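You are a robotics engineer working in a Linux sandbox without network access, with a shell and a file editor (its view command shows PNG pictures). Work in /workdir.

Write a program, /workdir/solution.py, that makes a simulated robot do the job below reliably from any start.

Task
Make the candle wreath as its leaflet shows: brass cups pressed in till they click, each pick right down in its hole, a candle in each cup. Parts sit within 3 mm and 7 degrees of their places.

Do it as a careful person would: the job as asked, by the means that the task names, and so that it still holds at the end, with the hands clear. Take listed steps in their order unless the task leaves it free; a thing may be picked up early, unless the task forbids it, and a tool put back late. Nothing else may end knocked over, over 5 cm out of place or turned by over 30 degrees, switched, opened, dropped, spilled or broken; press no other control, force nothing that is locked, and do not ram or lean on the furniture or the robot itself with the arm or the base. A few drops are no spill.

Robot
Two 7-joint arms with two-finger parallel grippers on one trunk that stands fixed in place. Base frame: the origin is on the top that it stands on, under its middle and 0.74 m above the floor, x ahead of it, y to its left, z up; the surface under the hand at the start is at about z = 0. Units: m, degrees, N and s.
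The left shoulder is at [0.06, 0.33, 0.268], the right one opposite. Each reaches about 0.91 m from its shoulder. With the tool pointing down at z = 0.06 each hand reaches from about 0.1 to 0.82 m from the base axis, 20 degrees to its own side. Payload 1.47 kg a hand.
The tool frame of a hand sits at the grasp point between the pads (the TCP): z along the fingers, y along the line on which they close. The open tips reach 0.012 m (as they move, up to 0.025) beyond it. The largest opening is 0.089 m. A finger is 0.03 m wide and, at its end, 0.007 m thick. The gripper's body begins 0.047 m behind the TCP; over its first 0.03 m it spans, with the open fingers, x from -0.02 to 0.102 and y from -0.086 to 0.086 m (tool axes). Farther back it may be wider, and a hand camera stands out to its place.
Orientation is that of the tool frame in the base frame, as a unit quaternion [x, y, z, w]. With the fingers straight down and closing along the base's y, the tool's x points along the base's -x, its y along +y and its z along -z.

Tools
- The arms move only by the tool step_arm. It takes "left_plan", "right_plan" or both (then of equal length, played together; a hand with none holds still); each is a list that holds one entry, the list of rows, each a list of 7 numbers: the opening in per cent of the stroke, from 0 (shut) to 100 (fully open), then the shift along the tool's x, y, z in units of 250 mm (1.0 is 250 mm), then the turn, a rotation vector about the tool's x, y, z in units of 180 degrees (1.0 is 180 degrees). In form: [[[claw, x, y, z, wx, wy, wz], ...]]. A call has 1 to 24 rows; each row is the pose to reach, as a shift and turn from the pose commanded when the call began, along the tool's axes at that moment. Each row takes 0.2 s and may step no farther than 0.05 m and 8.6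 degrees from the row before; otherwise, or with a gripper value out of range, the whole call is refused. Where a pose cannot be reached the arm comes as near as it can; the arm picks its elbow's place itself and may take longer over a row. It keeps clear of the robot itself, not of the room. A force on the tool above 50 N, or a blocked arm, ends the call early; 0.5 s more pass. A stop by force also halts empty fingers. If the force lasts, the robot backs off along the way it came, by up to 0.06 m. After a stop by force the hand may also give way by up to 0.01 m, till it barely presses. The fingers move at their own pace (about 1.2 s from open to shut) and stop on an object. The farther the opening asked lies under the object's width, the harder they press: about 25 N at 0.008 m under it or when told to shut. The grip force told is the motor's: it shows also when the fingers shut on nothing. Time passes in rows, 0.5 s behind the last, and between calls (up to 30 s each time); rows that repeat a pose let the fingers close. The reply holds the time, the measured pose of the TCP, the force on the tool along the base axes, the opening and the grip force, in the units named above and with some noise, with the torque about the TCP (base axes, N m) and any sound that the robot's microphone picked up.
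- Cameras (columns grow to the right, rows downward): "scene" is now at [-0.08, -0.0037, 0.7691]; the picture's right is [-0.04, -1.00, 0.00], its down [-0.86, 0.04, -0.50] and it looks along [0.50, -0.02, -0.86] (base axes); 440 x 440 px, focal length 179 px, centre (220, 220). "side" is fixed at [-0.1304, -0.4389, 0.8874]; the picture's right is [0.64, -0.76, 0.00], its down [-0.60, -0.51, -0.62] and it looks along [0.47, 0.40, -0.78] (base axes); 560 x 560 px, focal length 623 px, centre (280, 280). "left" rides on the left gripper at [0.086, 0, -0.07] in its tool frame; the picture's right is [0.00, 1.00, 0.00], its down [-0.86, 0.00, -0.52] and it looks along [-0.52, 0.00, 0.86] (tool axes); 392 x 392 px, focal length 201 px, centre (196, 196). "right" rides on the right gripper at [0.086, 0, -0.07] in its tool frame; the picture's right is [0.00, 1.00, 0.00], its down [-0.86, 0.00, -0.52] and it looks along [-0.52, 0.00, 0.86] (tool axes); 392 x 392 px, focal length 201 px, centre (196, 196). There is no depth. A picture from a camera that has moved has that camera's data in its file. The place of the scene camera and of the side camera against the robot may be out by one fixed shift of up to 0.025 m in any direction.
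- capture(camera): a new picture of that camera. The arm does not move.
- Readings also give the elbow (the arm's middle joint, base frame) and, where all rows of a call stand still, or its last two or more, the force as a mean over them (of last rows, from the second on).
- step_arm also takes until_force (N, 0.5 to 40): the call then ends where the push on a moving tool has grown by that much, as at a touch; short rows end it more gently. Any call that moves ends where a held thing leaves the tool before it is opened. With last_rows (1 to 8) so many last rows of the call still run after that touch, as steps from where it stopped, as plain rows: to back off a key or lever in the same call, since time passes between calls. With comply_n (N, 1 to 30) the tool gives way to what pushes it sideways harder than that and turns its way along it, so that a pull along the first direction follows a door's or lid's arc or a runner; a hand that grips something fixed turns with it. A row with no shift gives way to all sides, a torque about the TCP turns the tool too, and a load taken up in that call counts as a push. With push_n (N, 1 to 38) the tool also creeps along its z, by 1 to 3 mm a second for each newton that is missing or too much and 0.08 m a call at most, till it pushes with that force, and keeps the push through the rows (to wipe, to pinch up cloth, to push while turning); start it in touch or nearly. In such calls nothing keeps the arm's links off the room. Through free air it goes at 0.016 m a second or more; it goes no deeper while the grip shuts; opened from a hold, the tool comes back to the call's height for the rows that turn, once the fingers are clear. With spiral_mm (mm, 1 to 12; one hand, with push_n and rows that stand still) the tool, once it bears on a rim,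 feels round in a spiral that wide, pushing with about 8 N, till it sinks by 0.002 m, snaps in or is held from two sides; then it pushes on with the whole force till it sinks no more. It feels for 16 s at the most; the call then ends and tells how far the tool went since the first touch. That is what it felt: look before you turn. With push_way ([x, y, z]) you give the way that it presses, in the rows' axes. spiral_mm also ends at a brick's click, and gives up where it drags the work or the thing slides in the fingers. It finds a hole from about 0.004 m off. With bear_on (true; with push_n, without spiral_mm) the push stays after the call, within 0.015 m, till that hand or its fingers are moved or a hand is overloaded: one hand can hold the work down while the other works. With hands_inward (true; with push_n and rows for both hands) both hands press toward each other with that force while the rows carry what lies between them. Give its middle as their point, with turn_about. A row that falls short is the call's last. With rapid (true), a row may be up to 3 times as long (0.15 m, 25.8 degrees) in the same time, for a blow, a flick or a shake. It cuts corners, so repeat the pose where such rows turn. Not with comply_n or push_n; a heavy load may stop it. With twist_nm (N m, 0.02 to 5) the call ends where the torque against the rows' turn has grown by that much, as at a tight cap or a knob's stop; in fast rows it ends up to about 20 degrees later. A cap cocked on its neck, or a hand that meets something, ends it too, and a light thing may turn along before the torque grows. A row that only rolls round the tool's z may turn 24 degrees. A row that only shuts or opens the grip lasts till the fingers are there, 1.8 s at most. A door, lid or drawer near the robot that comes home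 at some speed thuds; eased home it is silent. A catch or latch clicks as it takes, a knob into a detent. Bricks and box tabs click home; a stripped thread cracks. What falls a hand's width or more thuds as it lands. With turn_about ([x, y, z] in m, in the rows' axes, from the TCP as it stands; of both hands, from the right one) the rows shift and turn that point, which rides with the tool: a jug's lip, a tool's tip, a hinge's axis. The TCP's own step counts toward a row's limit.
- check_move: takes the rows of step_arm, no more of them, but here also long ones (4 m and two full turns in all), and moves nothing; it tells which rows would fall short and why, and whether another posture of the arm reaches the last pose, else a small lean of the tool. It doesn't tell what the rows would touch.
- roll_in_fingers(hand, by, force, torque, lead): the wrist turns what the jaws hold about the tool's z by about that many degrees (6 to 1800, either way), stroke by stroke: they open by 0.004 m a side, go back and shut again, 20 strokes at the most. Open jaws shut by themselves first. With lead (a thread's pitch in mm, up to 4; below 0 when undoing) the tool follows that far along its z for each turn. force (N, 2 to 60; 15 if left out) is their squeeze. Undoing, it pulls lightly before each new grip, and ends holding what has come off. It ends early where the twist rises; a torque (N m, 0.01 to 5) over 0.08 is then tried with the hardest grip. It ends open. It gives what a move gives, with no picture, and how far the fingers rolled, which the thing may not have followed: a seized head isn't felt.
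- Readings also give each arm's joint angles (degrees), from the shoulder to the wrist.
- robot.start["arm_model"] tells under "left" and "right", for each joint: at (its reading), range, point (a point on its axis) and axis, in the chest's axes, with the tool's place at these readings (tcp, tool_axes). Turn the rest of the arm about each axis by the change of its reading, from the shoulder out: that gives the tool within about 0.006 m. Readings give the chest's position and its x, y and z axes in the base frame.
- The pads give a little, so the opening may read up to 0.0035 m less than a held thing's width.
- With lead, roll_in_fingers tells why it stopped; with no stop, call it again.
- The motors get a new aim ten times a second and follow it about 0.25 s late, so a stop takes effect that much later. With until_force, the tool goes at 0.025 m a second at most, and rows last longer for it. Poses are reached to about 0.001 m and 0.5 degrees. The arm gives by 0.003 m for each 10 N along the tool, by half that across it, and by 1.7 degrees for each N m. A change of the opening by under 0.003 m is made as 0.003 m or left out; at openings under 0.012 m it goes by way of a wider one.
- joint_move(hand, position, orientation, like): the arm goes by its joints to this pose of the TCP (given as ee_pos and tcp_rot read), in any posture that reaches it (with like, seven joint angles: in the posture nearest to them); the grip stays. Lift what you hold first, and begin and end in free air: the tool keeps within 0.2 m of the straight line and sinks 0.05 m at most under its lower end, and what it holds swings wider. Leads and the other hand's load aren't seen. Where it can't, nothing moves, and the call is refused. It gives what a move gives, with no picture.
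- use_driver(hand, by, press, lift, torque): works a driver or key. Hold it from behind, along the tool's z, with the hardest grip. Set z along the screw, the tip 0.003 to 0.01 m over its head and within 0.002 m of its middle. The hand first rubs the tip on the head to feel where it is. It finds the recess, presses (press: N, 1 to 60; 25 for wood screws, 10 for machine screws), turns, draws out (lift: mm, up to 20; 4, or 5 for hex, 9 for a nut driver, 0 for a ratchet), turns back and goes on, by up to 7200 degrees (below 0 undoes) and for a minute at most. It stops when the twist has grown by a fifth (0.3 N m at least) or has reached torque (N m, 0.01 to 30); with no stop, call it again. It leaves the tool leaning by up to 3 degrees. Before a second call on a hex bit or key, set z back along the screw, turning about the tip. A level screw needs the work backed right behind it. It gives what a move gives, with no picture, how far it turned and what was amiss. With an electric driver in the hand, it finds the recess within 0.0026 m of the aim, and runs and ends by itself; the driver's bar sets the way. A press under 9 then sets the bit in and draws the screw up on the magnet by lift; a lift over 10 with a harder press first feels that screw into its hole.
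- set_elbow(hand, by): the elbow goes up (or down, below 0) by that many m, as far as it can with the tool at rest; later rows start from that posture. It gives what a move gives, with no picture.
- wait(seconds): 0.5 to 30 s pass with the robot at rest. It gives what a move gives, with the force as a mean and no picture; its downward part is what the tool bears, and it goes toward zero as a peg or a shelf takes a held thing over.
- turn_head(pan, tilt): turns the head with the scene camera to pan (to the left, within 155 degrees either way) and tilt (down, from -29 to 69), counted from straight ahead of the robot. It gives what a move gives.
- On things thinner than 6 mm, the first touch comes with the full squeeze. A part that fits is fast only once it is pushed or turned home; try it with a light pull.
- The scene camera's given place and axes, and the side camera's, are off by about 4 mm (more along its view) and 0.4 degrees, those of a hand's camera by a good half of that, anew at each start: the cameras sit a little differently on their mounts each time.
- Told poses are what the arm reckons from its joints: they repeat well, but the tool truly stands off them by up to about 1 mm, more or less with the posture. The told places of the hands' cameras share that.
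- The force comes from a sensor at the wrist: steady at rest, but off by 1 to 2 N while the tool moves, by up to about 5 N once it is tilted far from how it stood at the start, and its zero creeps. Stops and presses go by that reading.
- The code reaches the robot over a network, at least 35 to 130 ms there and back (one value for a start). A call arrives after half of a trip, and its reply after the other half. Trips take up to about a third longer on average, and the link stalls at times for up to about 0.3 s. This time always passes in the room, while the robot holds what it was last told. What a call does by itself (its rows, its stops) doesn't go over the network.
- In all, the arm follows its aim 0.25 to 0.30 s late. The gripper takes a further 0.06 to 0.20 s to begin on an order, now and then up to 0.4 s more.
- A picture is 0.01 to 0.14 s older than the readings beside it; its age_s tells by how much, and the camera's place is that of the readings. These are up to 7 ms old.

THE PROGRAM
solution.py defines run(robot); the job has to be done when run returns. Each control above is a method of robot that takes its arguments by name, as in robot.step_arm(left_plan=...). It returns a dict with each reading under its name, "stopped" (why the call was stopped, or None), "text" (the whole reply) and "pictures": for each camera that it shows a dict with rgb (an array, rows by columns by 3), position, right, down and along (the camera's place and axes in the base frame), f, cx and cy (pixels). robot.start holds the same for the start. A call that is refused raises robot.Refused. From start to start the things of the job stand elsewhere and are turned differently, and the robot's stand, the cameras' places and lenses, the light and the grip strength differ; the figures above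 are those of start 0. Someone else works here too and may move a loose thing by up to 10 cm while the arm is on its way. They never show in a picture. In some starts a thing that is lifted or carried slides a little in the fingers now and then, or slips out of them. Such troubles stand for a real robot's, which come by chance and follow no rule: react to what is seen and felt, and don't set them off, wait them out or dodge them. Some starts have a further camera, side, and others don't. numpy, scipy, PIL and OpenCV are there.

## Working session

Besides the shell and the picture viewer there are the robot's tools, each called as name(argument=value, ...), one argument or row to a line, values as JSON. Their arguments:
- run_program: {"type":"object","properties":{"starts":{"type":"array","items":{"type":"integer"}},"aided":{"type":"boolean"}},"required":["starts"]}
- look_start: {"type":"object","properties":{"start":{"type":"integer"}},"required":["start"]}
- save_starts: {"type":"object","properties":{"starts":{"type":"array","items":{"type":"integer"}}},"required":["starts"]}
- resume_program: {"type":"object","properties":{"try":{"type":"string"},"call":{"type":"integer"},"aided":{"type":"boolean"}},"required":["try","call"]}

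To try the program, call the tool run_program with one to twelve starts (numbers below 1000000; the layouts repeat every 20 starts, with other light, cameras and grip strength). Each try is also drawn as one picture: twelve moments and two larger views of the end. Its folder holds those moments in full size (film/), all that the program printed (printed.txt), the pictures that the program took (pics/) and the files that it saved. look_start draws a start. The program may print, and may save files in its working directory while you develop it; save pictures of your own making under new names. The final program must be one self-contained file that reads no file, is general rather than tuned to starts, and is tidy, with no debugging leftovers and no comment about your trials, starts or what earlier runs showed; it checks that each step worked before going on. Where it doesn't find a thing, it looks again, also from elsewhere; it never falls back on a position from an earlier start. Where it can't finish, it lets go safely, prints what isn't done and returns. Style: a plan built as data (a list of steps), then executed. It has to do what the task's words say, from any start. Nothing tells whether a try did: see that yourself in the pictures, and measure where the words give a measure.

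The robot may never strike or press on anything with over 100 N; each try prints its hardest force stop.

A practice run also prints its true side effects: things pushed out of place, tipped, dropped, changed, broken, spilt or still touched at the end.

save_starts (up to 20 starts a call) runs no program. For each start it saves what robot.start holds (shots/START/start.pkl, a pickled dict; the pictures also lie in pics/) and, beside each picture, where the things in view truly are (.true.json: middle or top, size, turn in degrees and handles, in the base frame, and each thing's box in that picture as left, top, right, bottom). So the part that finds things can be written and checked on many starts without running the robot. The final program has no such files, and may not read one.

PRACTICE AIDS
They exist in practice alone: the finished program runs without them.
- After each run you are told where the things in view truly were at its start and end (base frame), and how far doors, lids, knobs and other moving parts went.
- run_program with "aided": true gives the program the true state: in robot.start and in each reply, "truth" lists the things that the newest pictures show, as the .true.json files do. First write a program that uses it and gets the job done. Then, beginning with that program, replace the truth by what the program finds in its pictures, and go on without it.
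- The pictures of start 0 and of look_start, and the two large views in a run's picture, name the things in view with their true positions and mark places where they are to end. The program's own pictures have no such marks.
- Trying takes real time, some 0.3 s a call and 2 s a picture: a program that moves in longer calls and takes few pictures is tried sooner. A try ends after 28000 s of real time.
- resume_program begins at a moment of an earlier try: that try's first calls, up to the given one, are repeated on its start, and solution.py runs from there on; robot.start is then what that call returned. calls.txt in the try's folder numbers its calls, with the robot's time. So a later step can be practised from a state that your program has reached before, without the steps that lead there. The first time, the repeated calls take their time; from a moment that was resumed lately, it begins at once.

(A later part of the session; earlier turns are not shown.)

View /workdir/v/side_0.png

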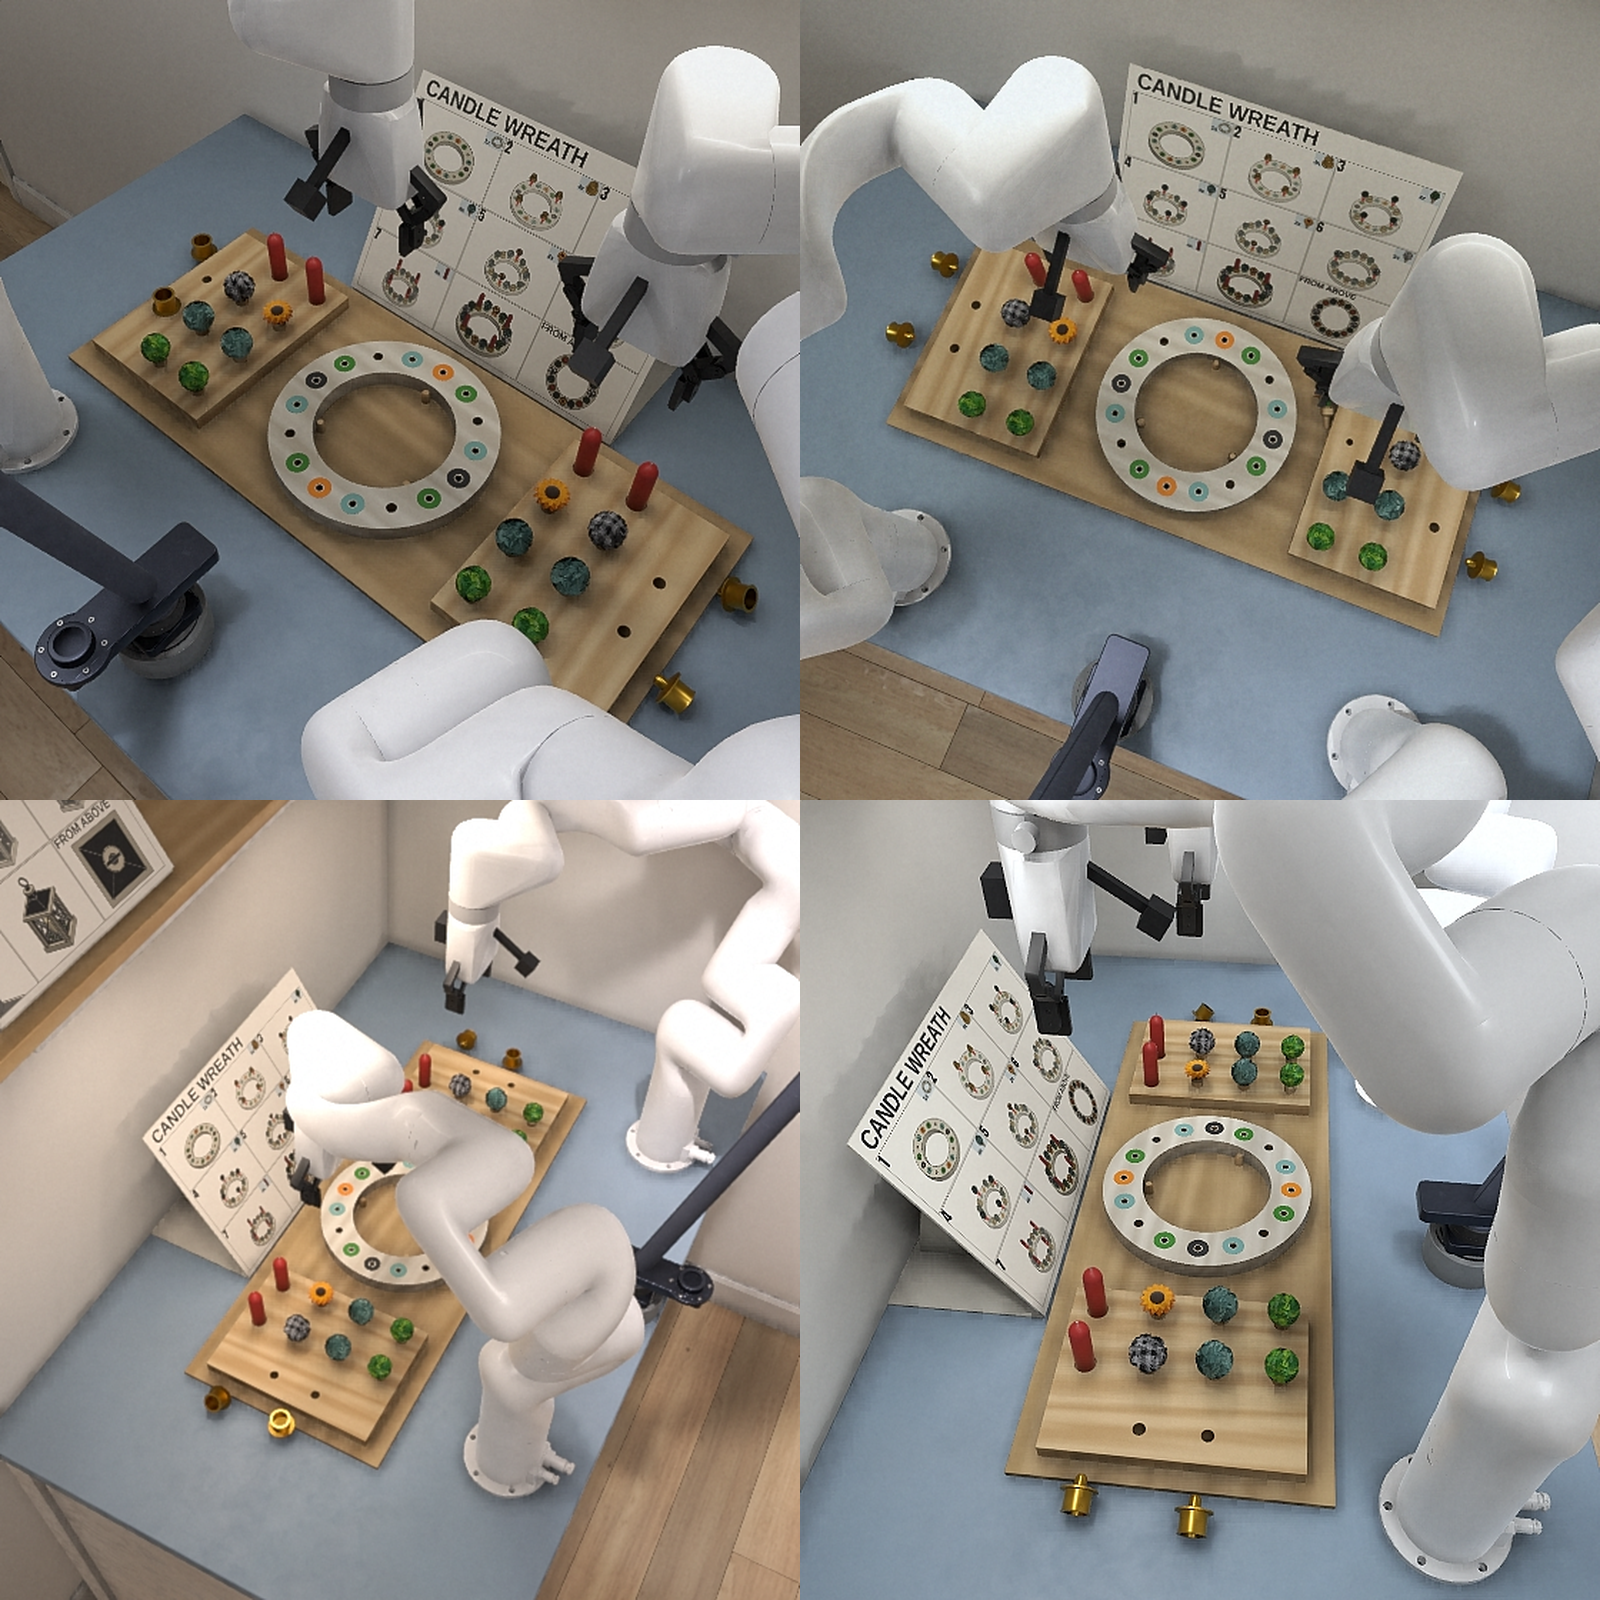

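View /workdir/v/side_1.png

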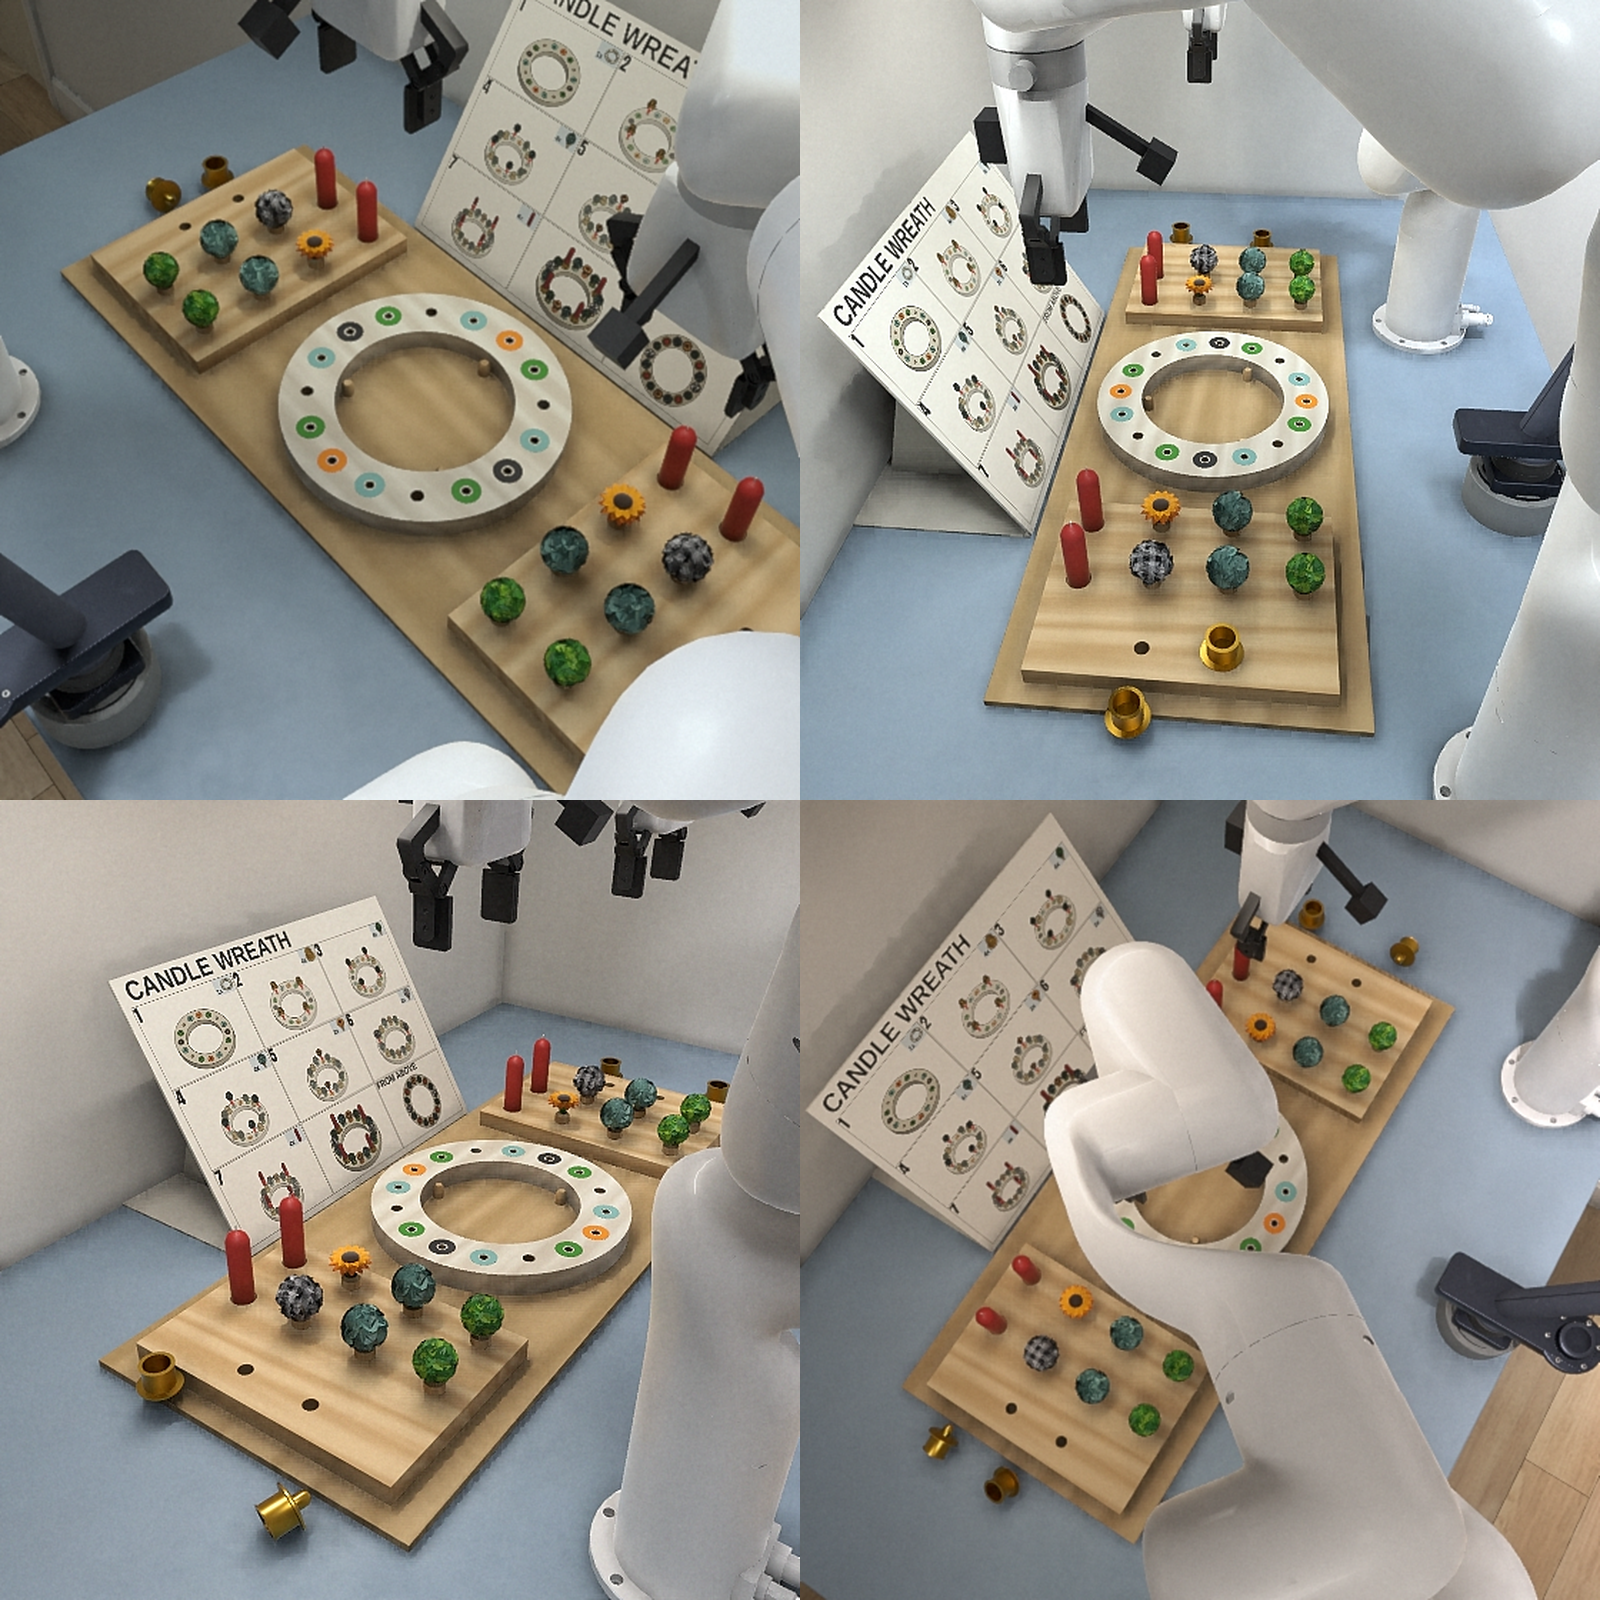

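```bash
cd /workdir; python3 -c "
import json,glob,pickle
for s in range(20):
    th={}
    for f in glob.glob(f'shots/{s}/pics/*.true.json'):
        for t in json.load(open(f))['things']:
            th[(t['name'],tuple(t['centre']))]=t
    st=pickle.load(open(f'shots/{s}/start.pkl','rb'))
    print(s,len(th),len(set(k[0] for k in th)), st['left_ee_pos'],st['right_ee_pos'],[k for k in st if 'head' in k], list(st['pictures']), st['chest position'], [st['pictures'][c]['f'] for c in st['pictures']])
    print('   ',[ (k[1],th[k]['yaw']) for k in sorted(th) if k[0]=='red candle'])
"
```

```text
0 16 5 [0.3889, 0.0458, 0.2761] [0.3815, -0.261, 0.2879] ['head pan, tilt'] ['scene', 'right', 'left', 'side'] [-0.0, 0.0001, 0.268] [178.8, 201.1, 201.1, 623.1]
    [((0.435, -0.295, 0.055), -90.0), ((0.435, -0.225, 0.055), -90.0), ((0.435, 0.195, 0.055), -90.0), ((0.435, 0.265, 0.055), -90.0)]
1 16 5 [0.4302, 0.1711, 0.2965] [0.3609, -0.1524, 0.359] [] ['scene', 'right', 'left', 'side'] [-0.0001, 0.0001, 0.2681] [486.9, 201.1, 201.1, 547.7]
    [((0.485, -0.245, 0.055), -90.0), ((0.485, -0.175, 0.055), -90.0), ((0.485, 0.245, 0.055), -90.0), ((0.485, 0.315, 0.055), -90.0)]
2 16 5 [0.4249, 0.1834, 0.2759] [0.404, -0.2249, 0.3079] [] ['scene', 'right', 'left', 'side'] [0.0, 0.0, 0.2679] [542.2, 201.1, 201.1, 769.3]
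    [((0.485, -0.245, 0.055), -90.0), ((0.485, -0.175, 0.055), -90.0), ((0.485, 0.245, 0.055), -90.0), ((0.485, 0.315, 0.055), -90.0)]
3 16 5 [0.4629, 0.0041, 0.3509] [0.3692, -0.2795, 0.3069] [] ['scene', 'right', 'left', 'side'] [-0.0003, 0.0, 0.268] [484.1, 201.1, 201.1, 532.8]
    [((0.435, -0.345, 0.055), -90.0), ((0.435, -0.275, 0.055), -90.0), ((0.435, 0.145, 0.055), -90.0), ((0.435, 0.215, 0.055), -90.0)]
4 16 5 [0.3797, 0.0947, 0.3478] [0.4224, -0.1892, 0.255] [] ['scene', 'right', 'left', 'side'] [0.0002, -0.0001, 0.268] [446.9, 201.1, 201.1, 769.3]
    [((0.485, -0.245, 0.055), -90.0), ((0.485, -0.175, 0.055), -90.0), ((0.485, 0.245, 0.055), -90.0), ((0.485, 0.315, 0.055), -90.0)]
5 16 5 [0.4629, -0.0063, 0.2872] [0.3749, -0.4921, 0.305] ['head pan, tilt'] ['scene', 'right', 'left', 'side'] [0.0001, 0.0002, 0.268] [203.3, 201.1, 201.1, 578.6]
    [((0.435, -0.395, 0.055), -90.0), ((0.435, -0.325, 0.055), -90.0), ((0.435, 0.095, 0.055), -90.0), ((0.435, 0.165, 0.055), -90.0)]
6 16 5 [0.361, 0.1515, 0.355] [0.3479, -0.1792, 0.3324] [] ['scene', 'right', 'left', 'side'] [0.0001, -0.0001, 0.268] [604.4, 201.1, 201.1, 647.9]
    [((0.485, -0.245, 0.055), -90.0), ((0.485, -0.175, 0.055), -90.0), ((0.485, 0.245, 0.055), -90.0), ((0.485, 0.315, 0.055), -90.0)]
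7 16 5 [0.3774, 0.1053, 0.2983] [0.4226, -0.1886, 0.2715] [] ['scene', 'right', 'left', 'side'] [-0.0001, -0.0001, 0.2679] [527.5, 201.1, 201.1, 595.2]
    [((0.485, -0.245, 0.055), -90.0), ((0.485, -0.175, 0.055), -90.0), ((0.485, 0.245, 0.055), -90.0), ((0.485, 0.315, 0.055), -90.0)]
8 16 5 [0.38, 0.0942, 0.3542] [0.3827, -0.2601, 0.3476] [] ['scene', 'right', 'left', 'side'] [-0.0001, 0.0, 0.2681] [592.4, 201.1, 201.1, 575.5]
    [((0.435, -0.295, 0.055), -90.0), ((0.435, -0.225, 0.055), -90.0), ((0.435, 0.195, 0.055), -90.0), ((0.435, 0.265, 0.055), -90.0)]
9 16 5 [0.4616, 0.0285, 0.2775] [0.3561, -0.2953, 0.3557] [] ['scene', 'right', 'left', 'side'] [0.0001, 0.0001, 0.268] [509.9, 201.1, 201.1, 543.3]
    [((0.485, -0.345, 0.055), -90.0), ((0.485, -0.275, 0.055), -90.0), ((0.485, 0.145, 0.055), -90.0), ((0.485, 0.215, 0.055), -90.0)]
10 16 5 [0.3848, 0.0719, 0.3209] [0.3779, -0.2678, 0.3625] [] ['scene', 'right', 'left', 'side'] [-0.0, -0.0001, 0.2681] [475.1, 201.1, 201.1, 555.7]
    [((0.435, -0.295, 0.055), -90.0), ((0.435, -0.225, 0.055), -90.0), ((0.435, 0.195, 0.055), -90.0), ((0.435, 0.265, 0.055), -90.0)]
11 16 5 [0.4236, 0.1848, 0.2996] [0.4404, -0.1431, 0.2901] [] ['scene', 'right', 'left', 'side'] [-0.0, 0.0001, 0.2678] [452.8, 201.1, 201.1, 654.6]
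    [((0.435, -0.195, 0.055), -90.0), ((0.435, -0.125, 0.055), -90.0), ((0.435, 0.295, 0.055), -90.0), ((0.435, 0.365, 0.055), -90.0)]
12 16 5 [0.3371, 0.1991, 0.3541] [0.3684, -0.1328, 0.332] [] ['scene', 'right', 'left', 'side'] [0.0001, 0.0, 0.268] [440.6, 201.1, 201.1, 769.3]
    [((0.485, -0.195, 0.055), -90.0), ((0.485, -0.125, 0.055), -90.0), ((0.485, 0.295, 0.055), -90.0), ((0.485, 0.365, 0.055), -90.0)]
13 16 5 [0.3619, 0.1494, 0.3613] [0.422, -0.1895, 0.2703] [] ['scene', 'right', 'left', 'side'] [-0.0, 0.0, 0.2681] [513.5, 201.1, 201.1, 769.3]
    [((0.485, -0.245, 0.055), -90.0), ((0.485, -0.175, 0.055), -90.0), ((0.485, 0.245, 0.055), -90.0), ((0.485, 0.315, 0.055), -90.0)]
14 16 5 [0.3816, 0.0881, 0.3194] [0.3947, -0.2414, 0.285] [] ['scene', 'right', 'left', 'side'] [-0.0001, 0.0001, 0.2681] [468.2, 201.1, 201.1, 605.9]
    [((0.485, -0.245, 0.055), -90.0), ((0.485, -0.175, 0.055), -90.0), ((0.485, 0.245, 0.055), -90.0), ((0.485, 0.315, 0.055), -90.0)]
15 16 5 [0.4229, 0.1885, 0.2681] [0.3588, -0.1552, 0.3278] [] ['scene', 'right', 'left', 'side'] [0.0, 0.0, 0.268] [543.1, 201.1, 201.1, 769.3]
    [((0.485, -0.245, 0.055), -90.0), ((0.485, -0.175, 0.055), -90.0), ((0.485, 0.245, 0.055), -90.0), ((0.485, 0.315, 0.055), -90.0)]
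16 16 5 [0.3839, 0.0769, 0.3087] [0.4771, -0.3875, 0.2778] [] ['scene', 'right', 'left', 'side'] [-0.0001, 0.0002, 0.2679] [604.4, 201.1, 201.1, 646.6]
    [((0.485, -0.345, 0.055), -90.0), ((0.485, -0.275, 0.055), -90.0), ((0.485, 0.145, 0.055), -90.0), ((0.485, 0.215, 0.055), -90.0)]
17 16 5 [0.4483, 0.1146, 0.2818] [0.5458, -0.3072, 0.2559] [] ['scene', 'right', 'left', 'side'] [-0.0001, -0.0, 0.268] [562.2, 201.1, 201.1, 769.3]
    [((0.485, -0.245, 0.055), -90.0), ((0.485, -0.175, 0.055), -90.0), ((0.485, 0.245, 0.055), -90.0), ((0.485, 0.315, 0.055), -90.0)]
18 16 5 [0.3586, 0.1575, 0.3377] [0.4154, -0.2036, 0.2689] [] ['scene', 'right', 'left', 'side'] [0.0, -0.0, 0.2681] [554.6, 201.1, 201.1, 769.3]
    [((0.485, -0.195, 0.055), -90.0), ((0.485, -0.125, 0.055), -90.0), ((0.485, 0.295, 0.055), -90.0), ((0.485, 0.365, 0.055), -90.0)]
19 16 5 [0.3844, 0.077, 0.3508] [0.3463, -0.3068, 0.3463] [] ['scene', 'right', 'left', 'side'] [-0.0, -0.0, 0.2682] [515.9, 201.1, 201.1, 769.3]
    [((0.485, -0.345, 0.055), -90.0), ((0.485, -0.275, 0.055), -90.0), ((0.485, 0.145, 0.055), -90.0), ((0.485, 0.215, 0.055), -90.0)]
```

View /workdir/v/side_2.png

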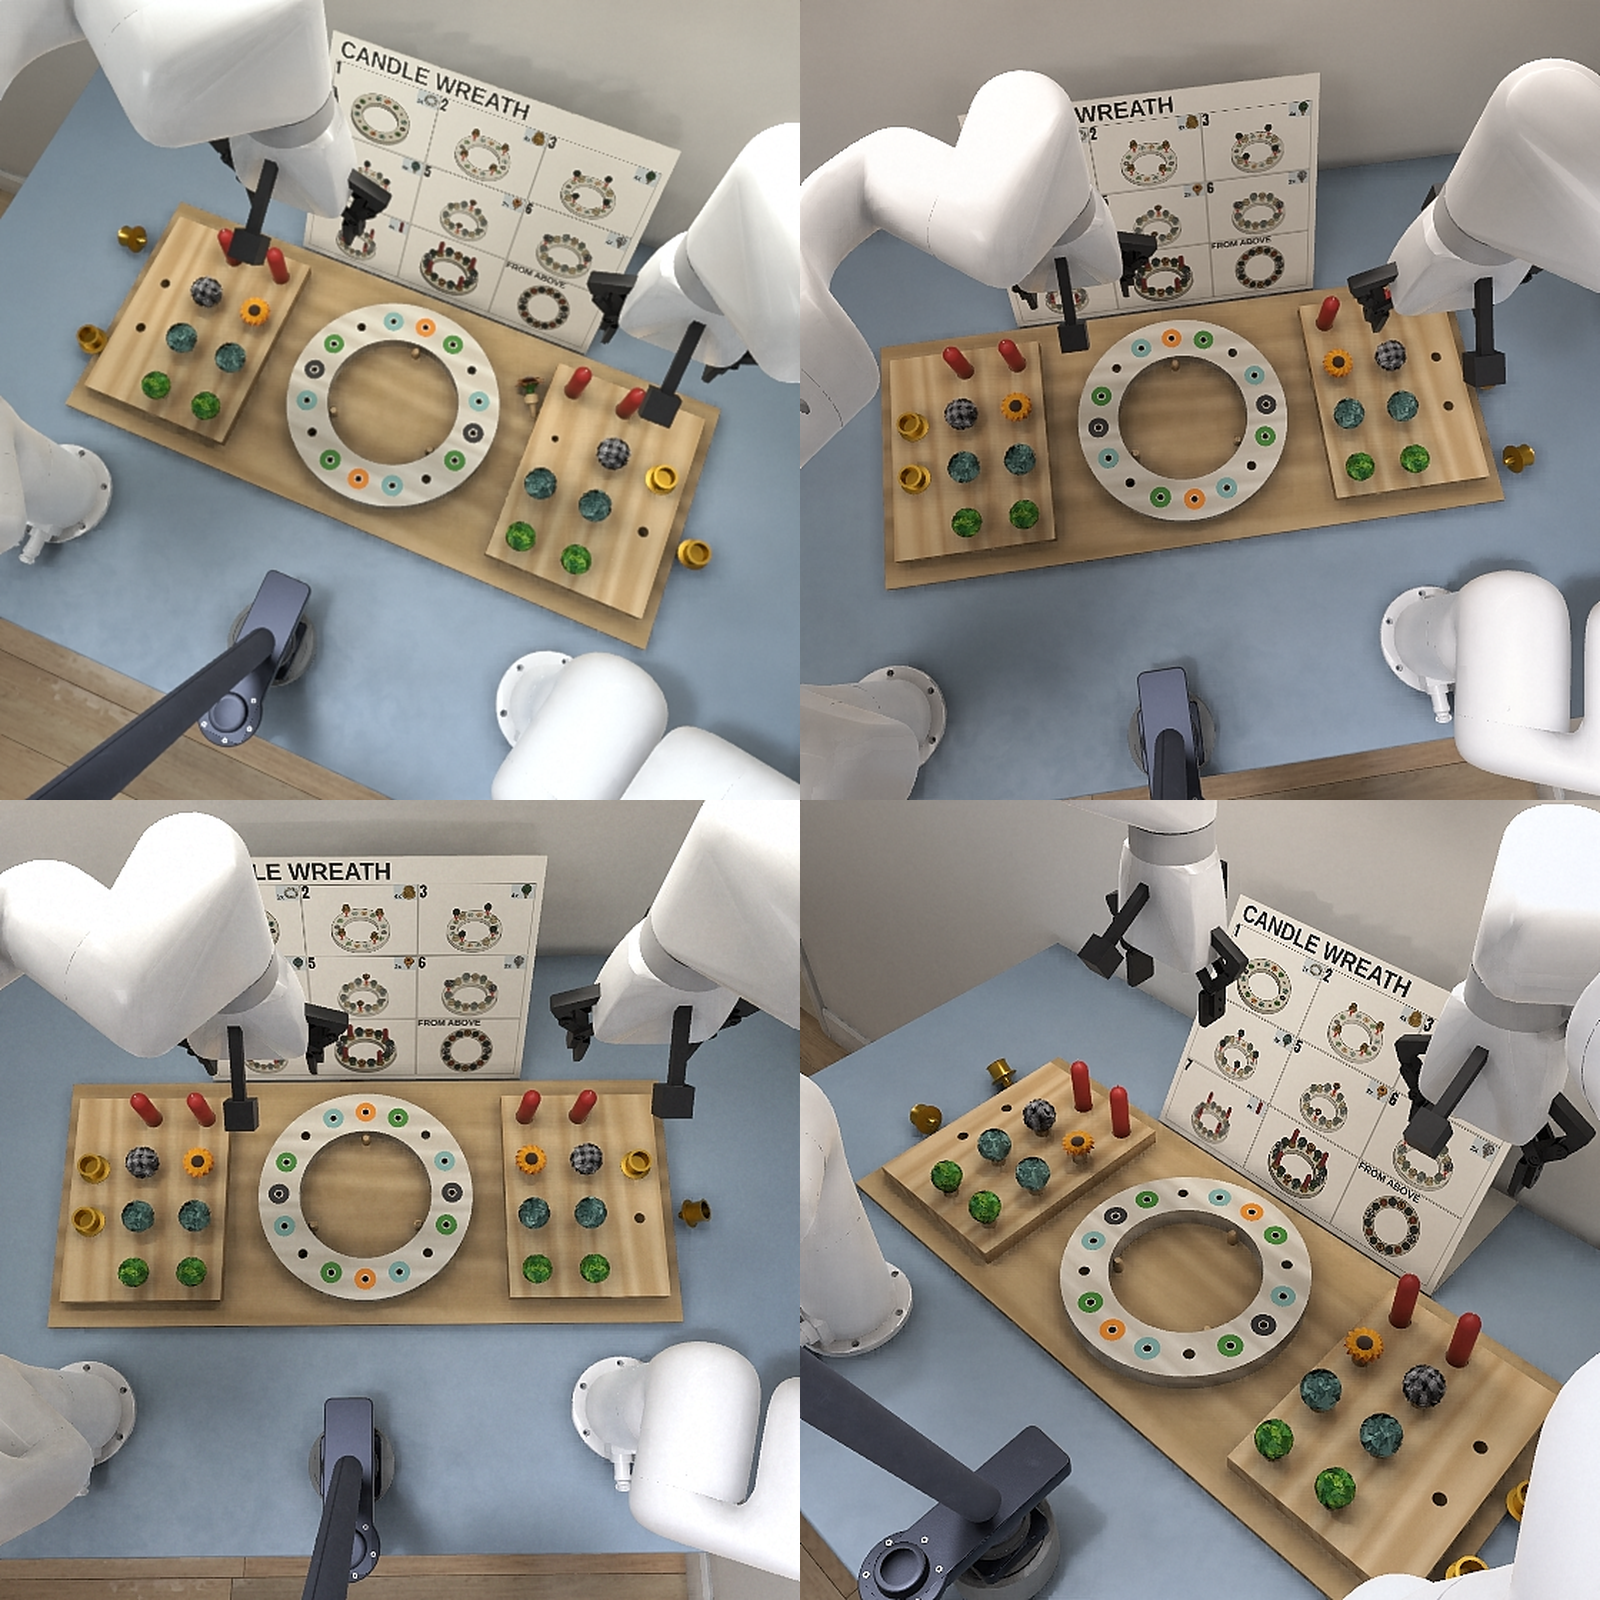

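```bash
cd /workdir; python3 -c "
import json,glob,pickle
import numpy as np
for s in range(20):
    th={}
    for f in glob.glob(f'shots/{s}/pics/*.true.json'):
        for t in json.load(open(f))['things']:
            th[(t['name'],tuple(t['centre']))]=t
    c=np.mean([k[1] for k in th if k[0]=='red candle'],0)
    print(s,c.round(3),[(k[0],np.round(np.array(k[1])-[c[0],c[1],0],3).tolist(),th[k]['yaw'],th[k]['tilt'],th[k]['foot_top_z'],th[k]['size']) for k in sorted(th) if th[k]['tilt']!=0 or th[k]['yaw']!=-90])
"
python3 -c "
from PIL import Image
W=Image.new('RGB',(1680,1680))
for i,s in enumerate(range(12,20)):
    im=Image.open(f'shots/{s}/pics/000_side.png')
    W.paste(im,((i%3)*560,(i//3)*560))
W.save('v/side_x.png')
W=Image.new('RGB',(5*392,4*392))
for s in range(20):
    im=Image.open(f'shots/{s}/pics/000_scene.png').resize((392,392),Image.LANCZOS)
    W.paste(im,((s%5)*392,(s//5)*392))
W.save('v/scene_all.png')
"
```

```text
0 [ 0.435 -0.015  0.055] []
1 [0.485 0.035 0.055] [('sunflower pick', [-0.035, -0.167, 0.021], 129.0, 71, [-0.014, 0.056], [0.039, 0.039, 0.055])]
2 [0.485 0.035 0.055] []
3 [ 0.435 -0.065  0.055] []
4 [0.485 0.035 0.055] []
5 [ 0.435 -0.115  0.055] []
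6 [0.485 0.035 0.055] []
7 [0.485 0.035 0.055] []
8 [ 0.435 -0.015  0.055] [('sunflower pick', [-0.027, -0.163, 0.021], 113.0, 71, [-0.012, 0.054], [0.039, 0.039, 0.055])]
9 [ 0.485 -0.065  0.055] []
10 [ 0.435 -0.015  0.055] []
11 [0.435 0.085 0.055] []
12 [0.485 0.085 0.055] []
13 [0.485 0.035 0.055] []
14 [0.485 0.035 0.055] []
15 [0.485 0.035 0.055] []
16 [ 0.485 -0.065  0.055] []
17 [0.485 0.035 0.055] []
18 [0.485 0.085 0.055] [('boxwood pick', [-0.217, 0.146, 0.024], 84.0, 70, [-0.007, 0.054], [0.037, 0.037, 0.067])]
19 [ 0.485 -0.065  0.055] []
```

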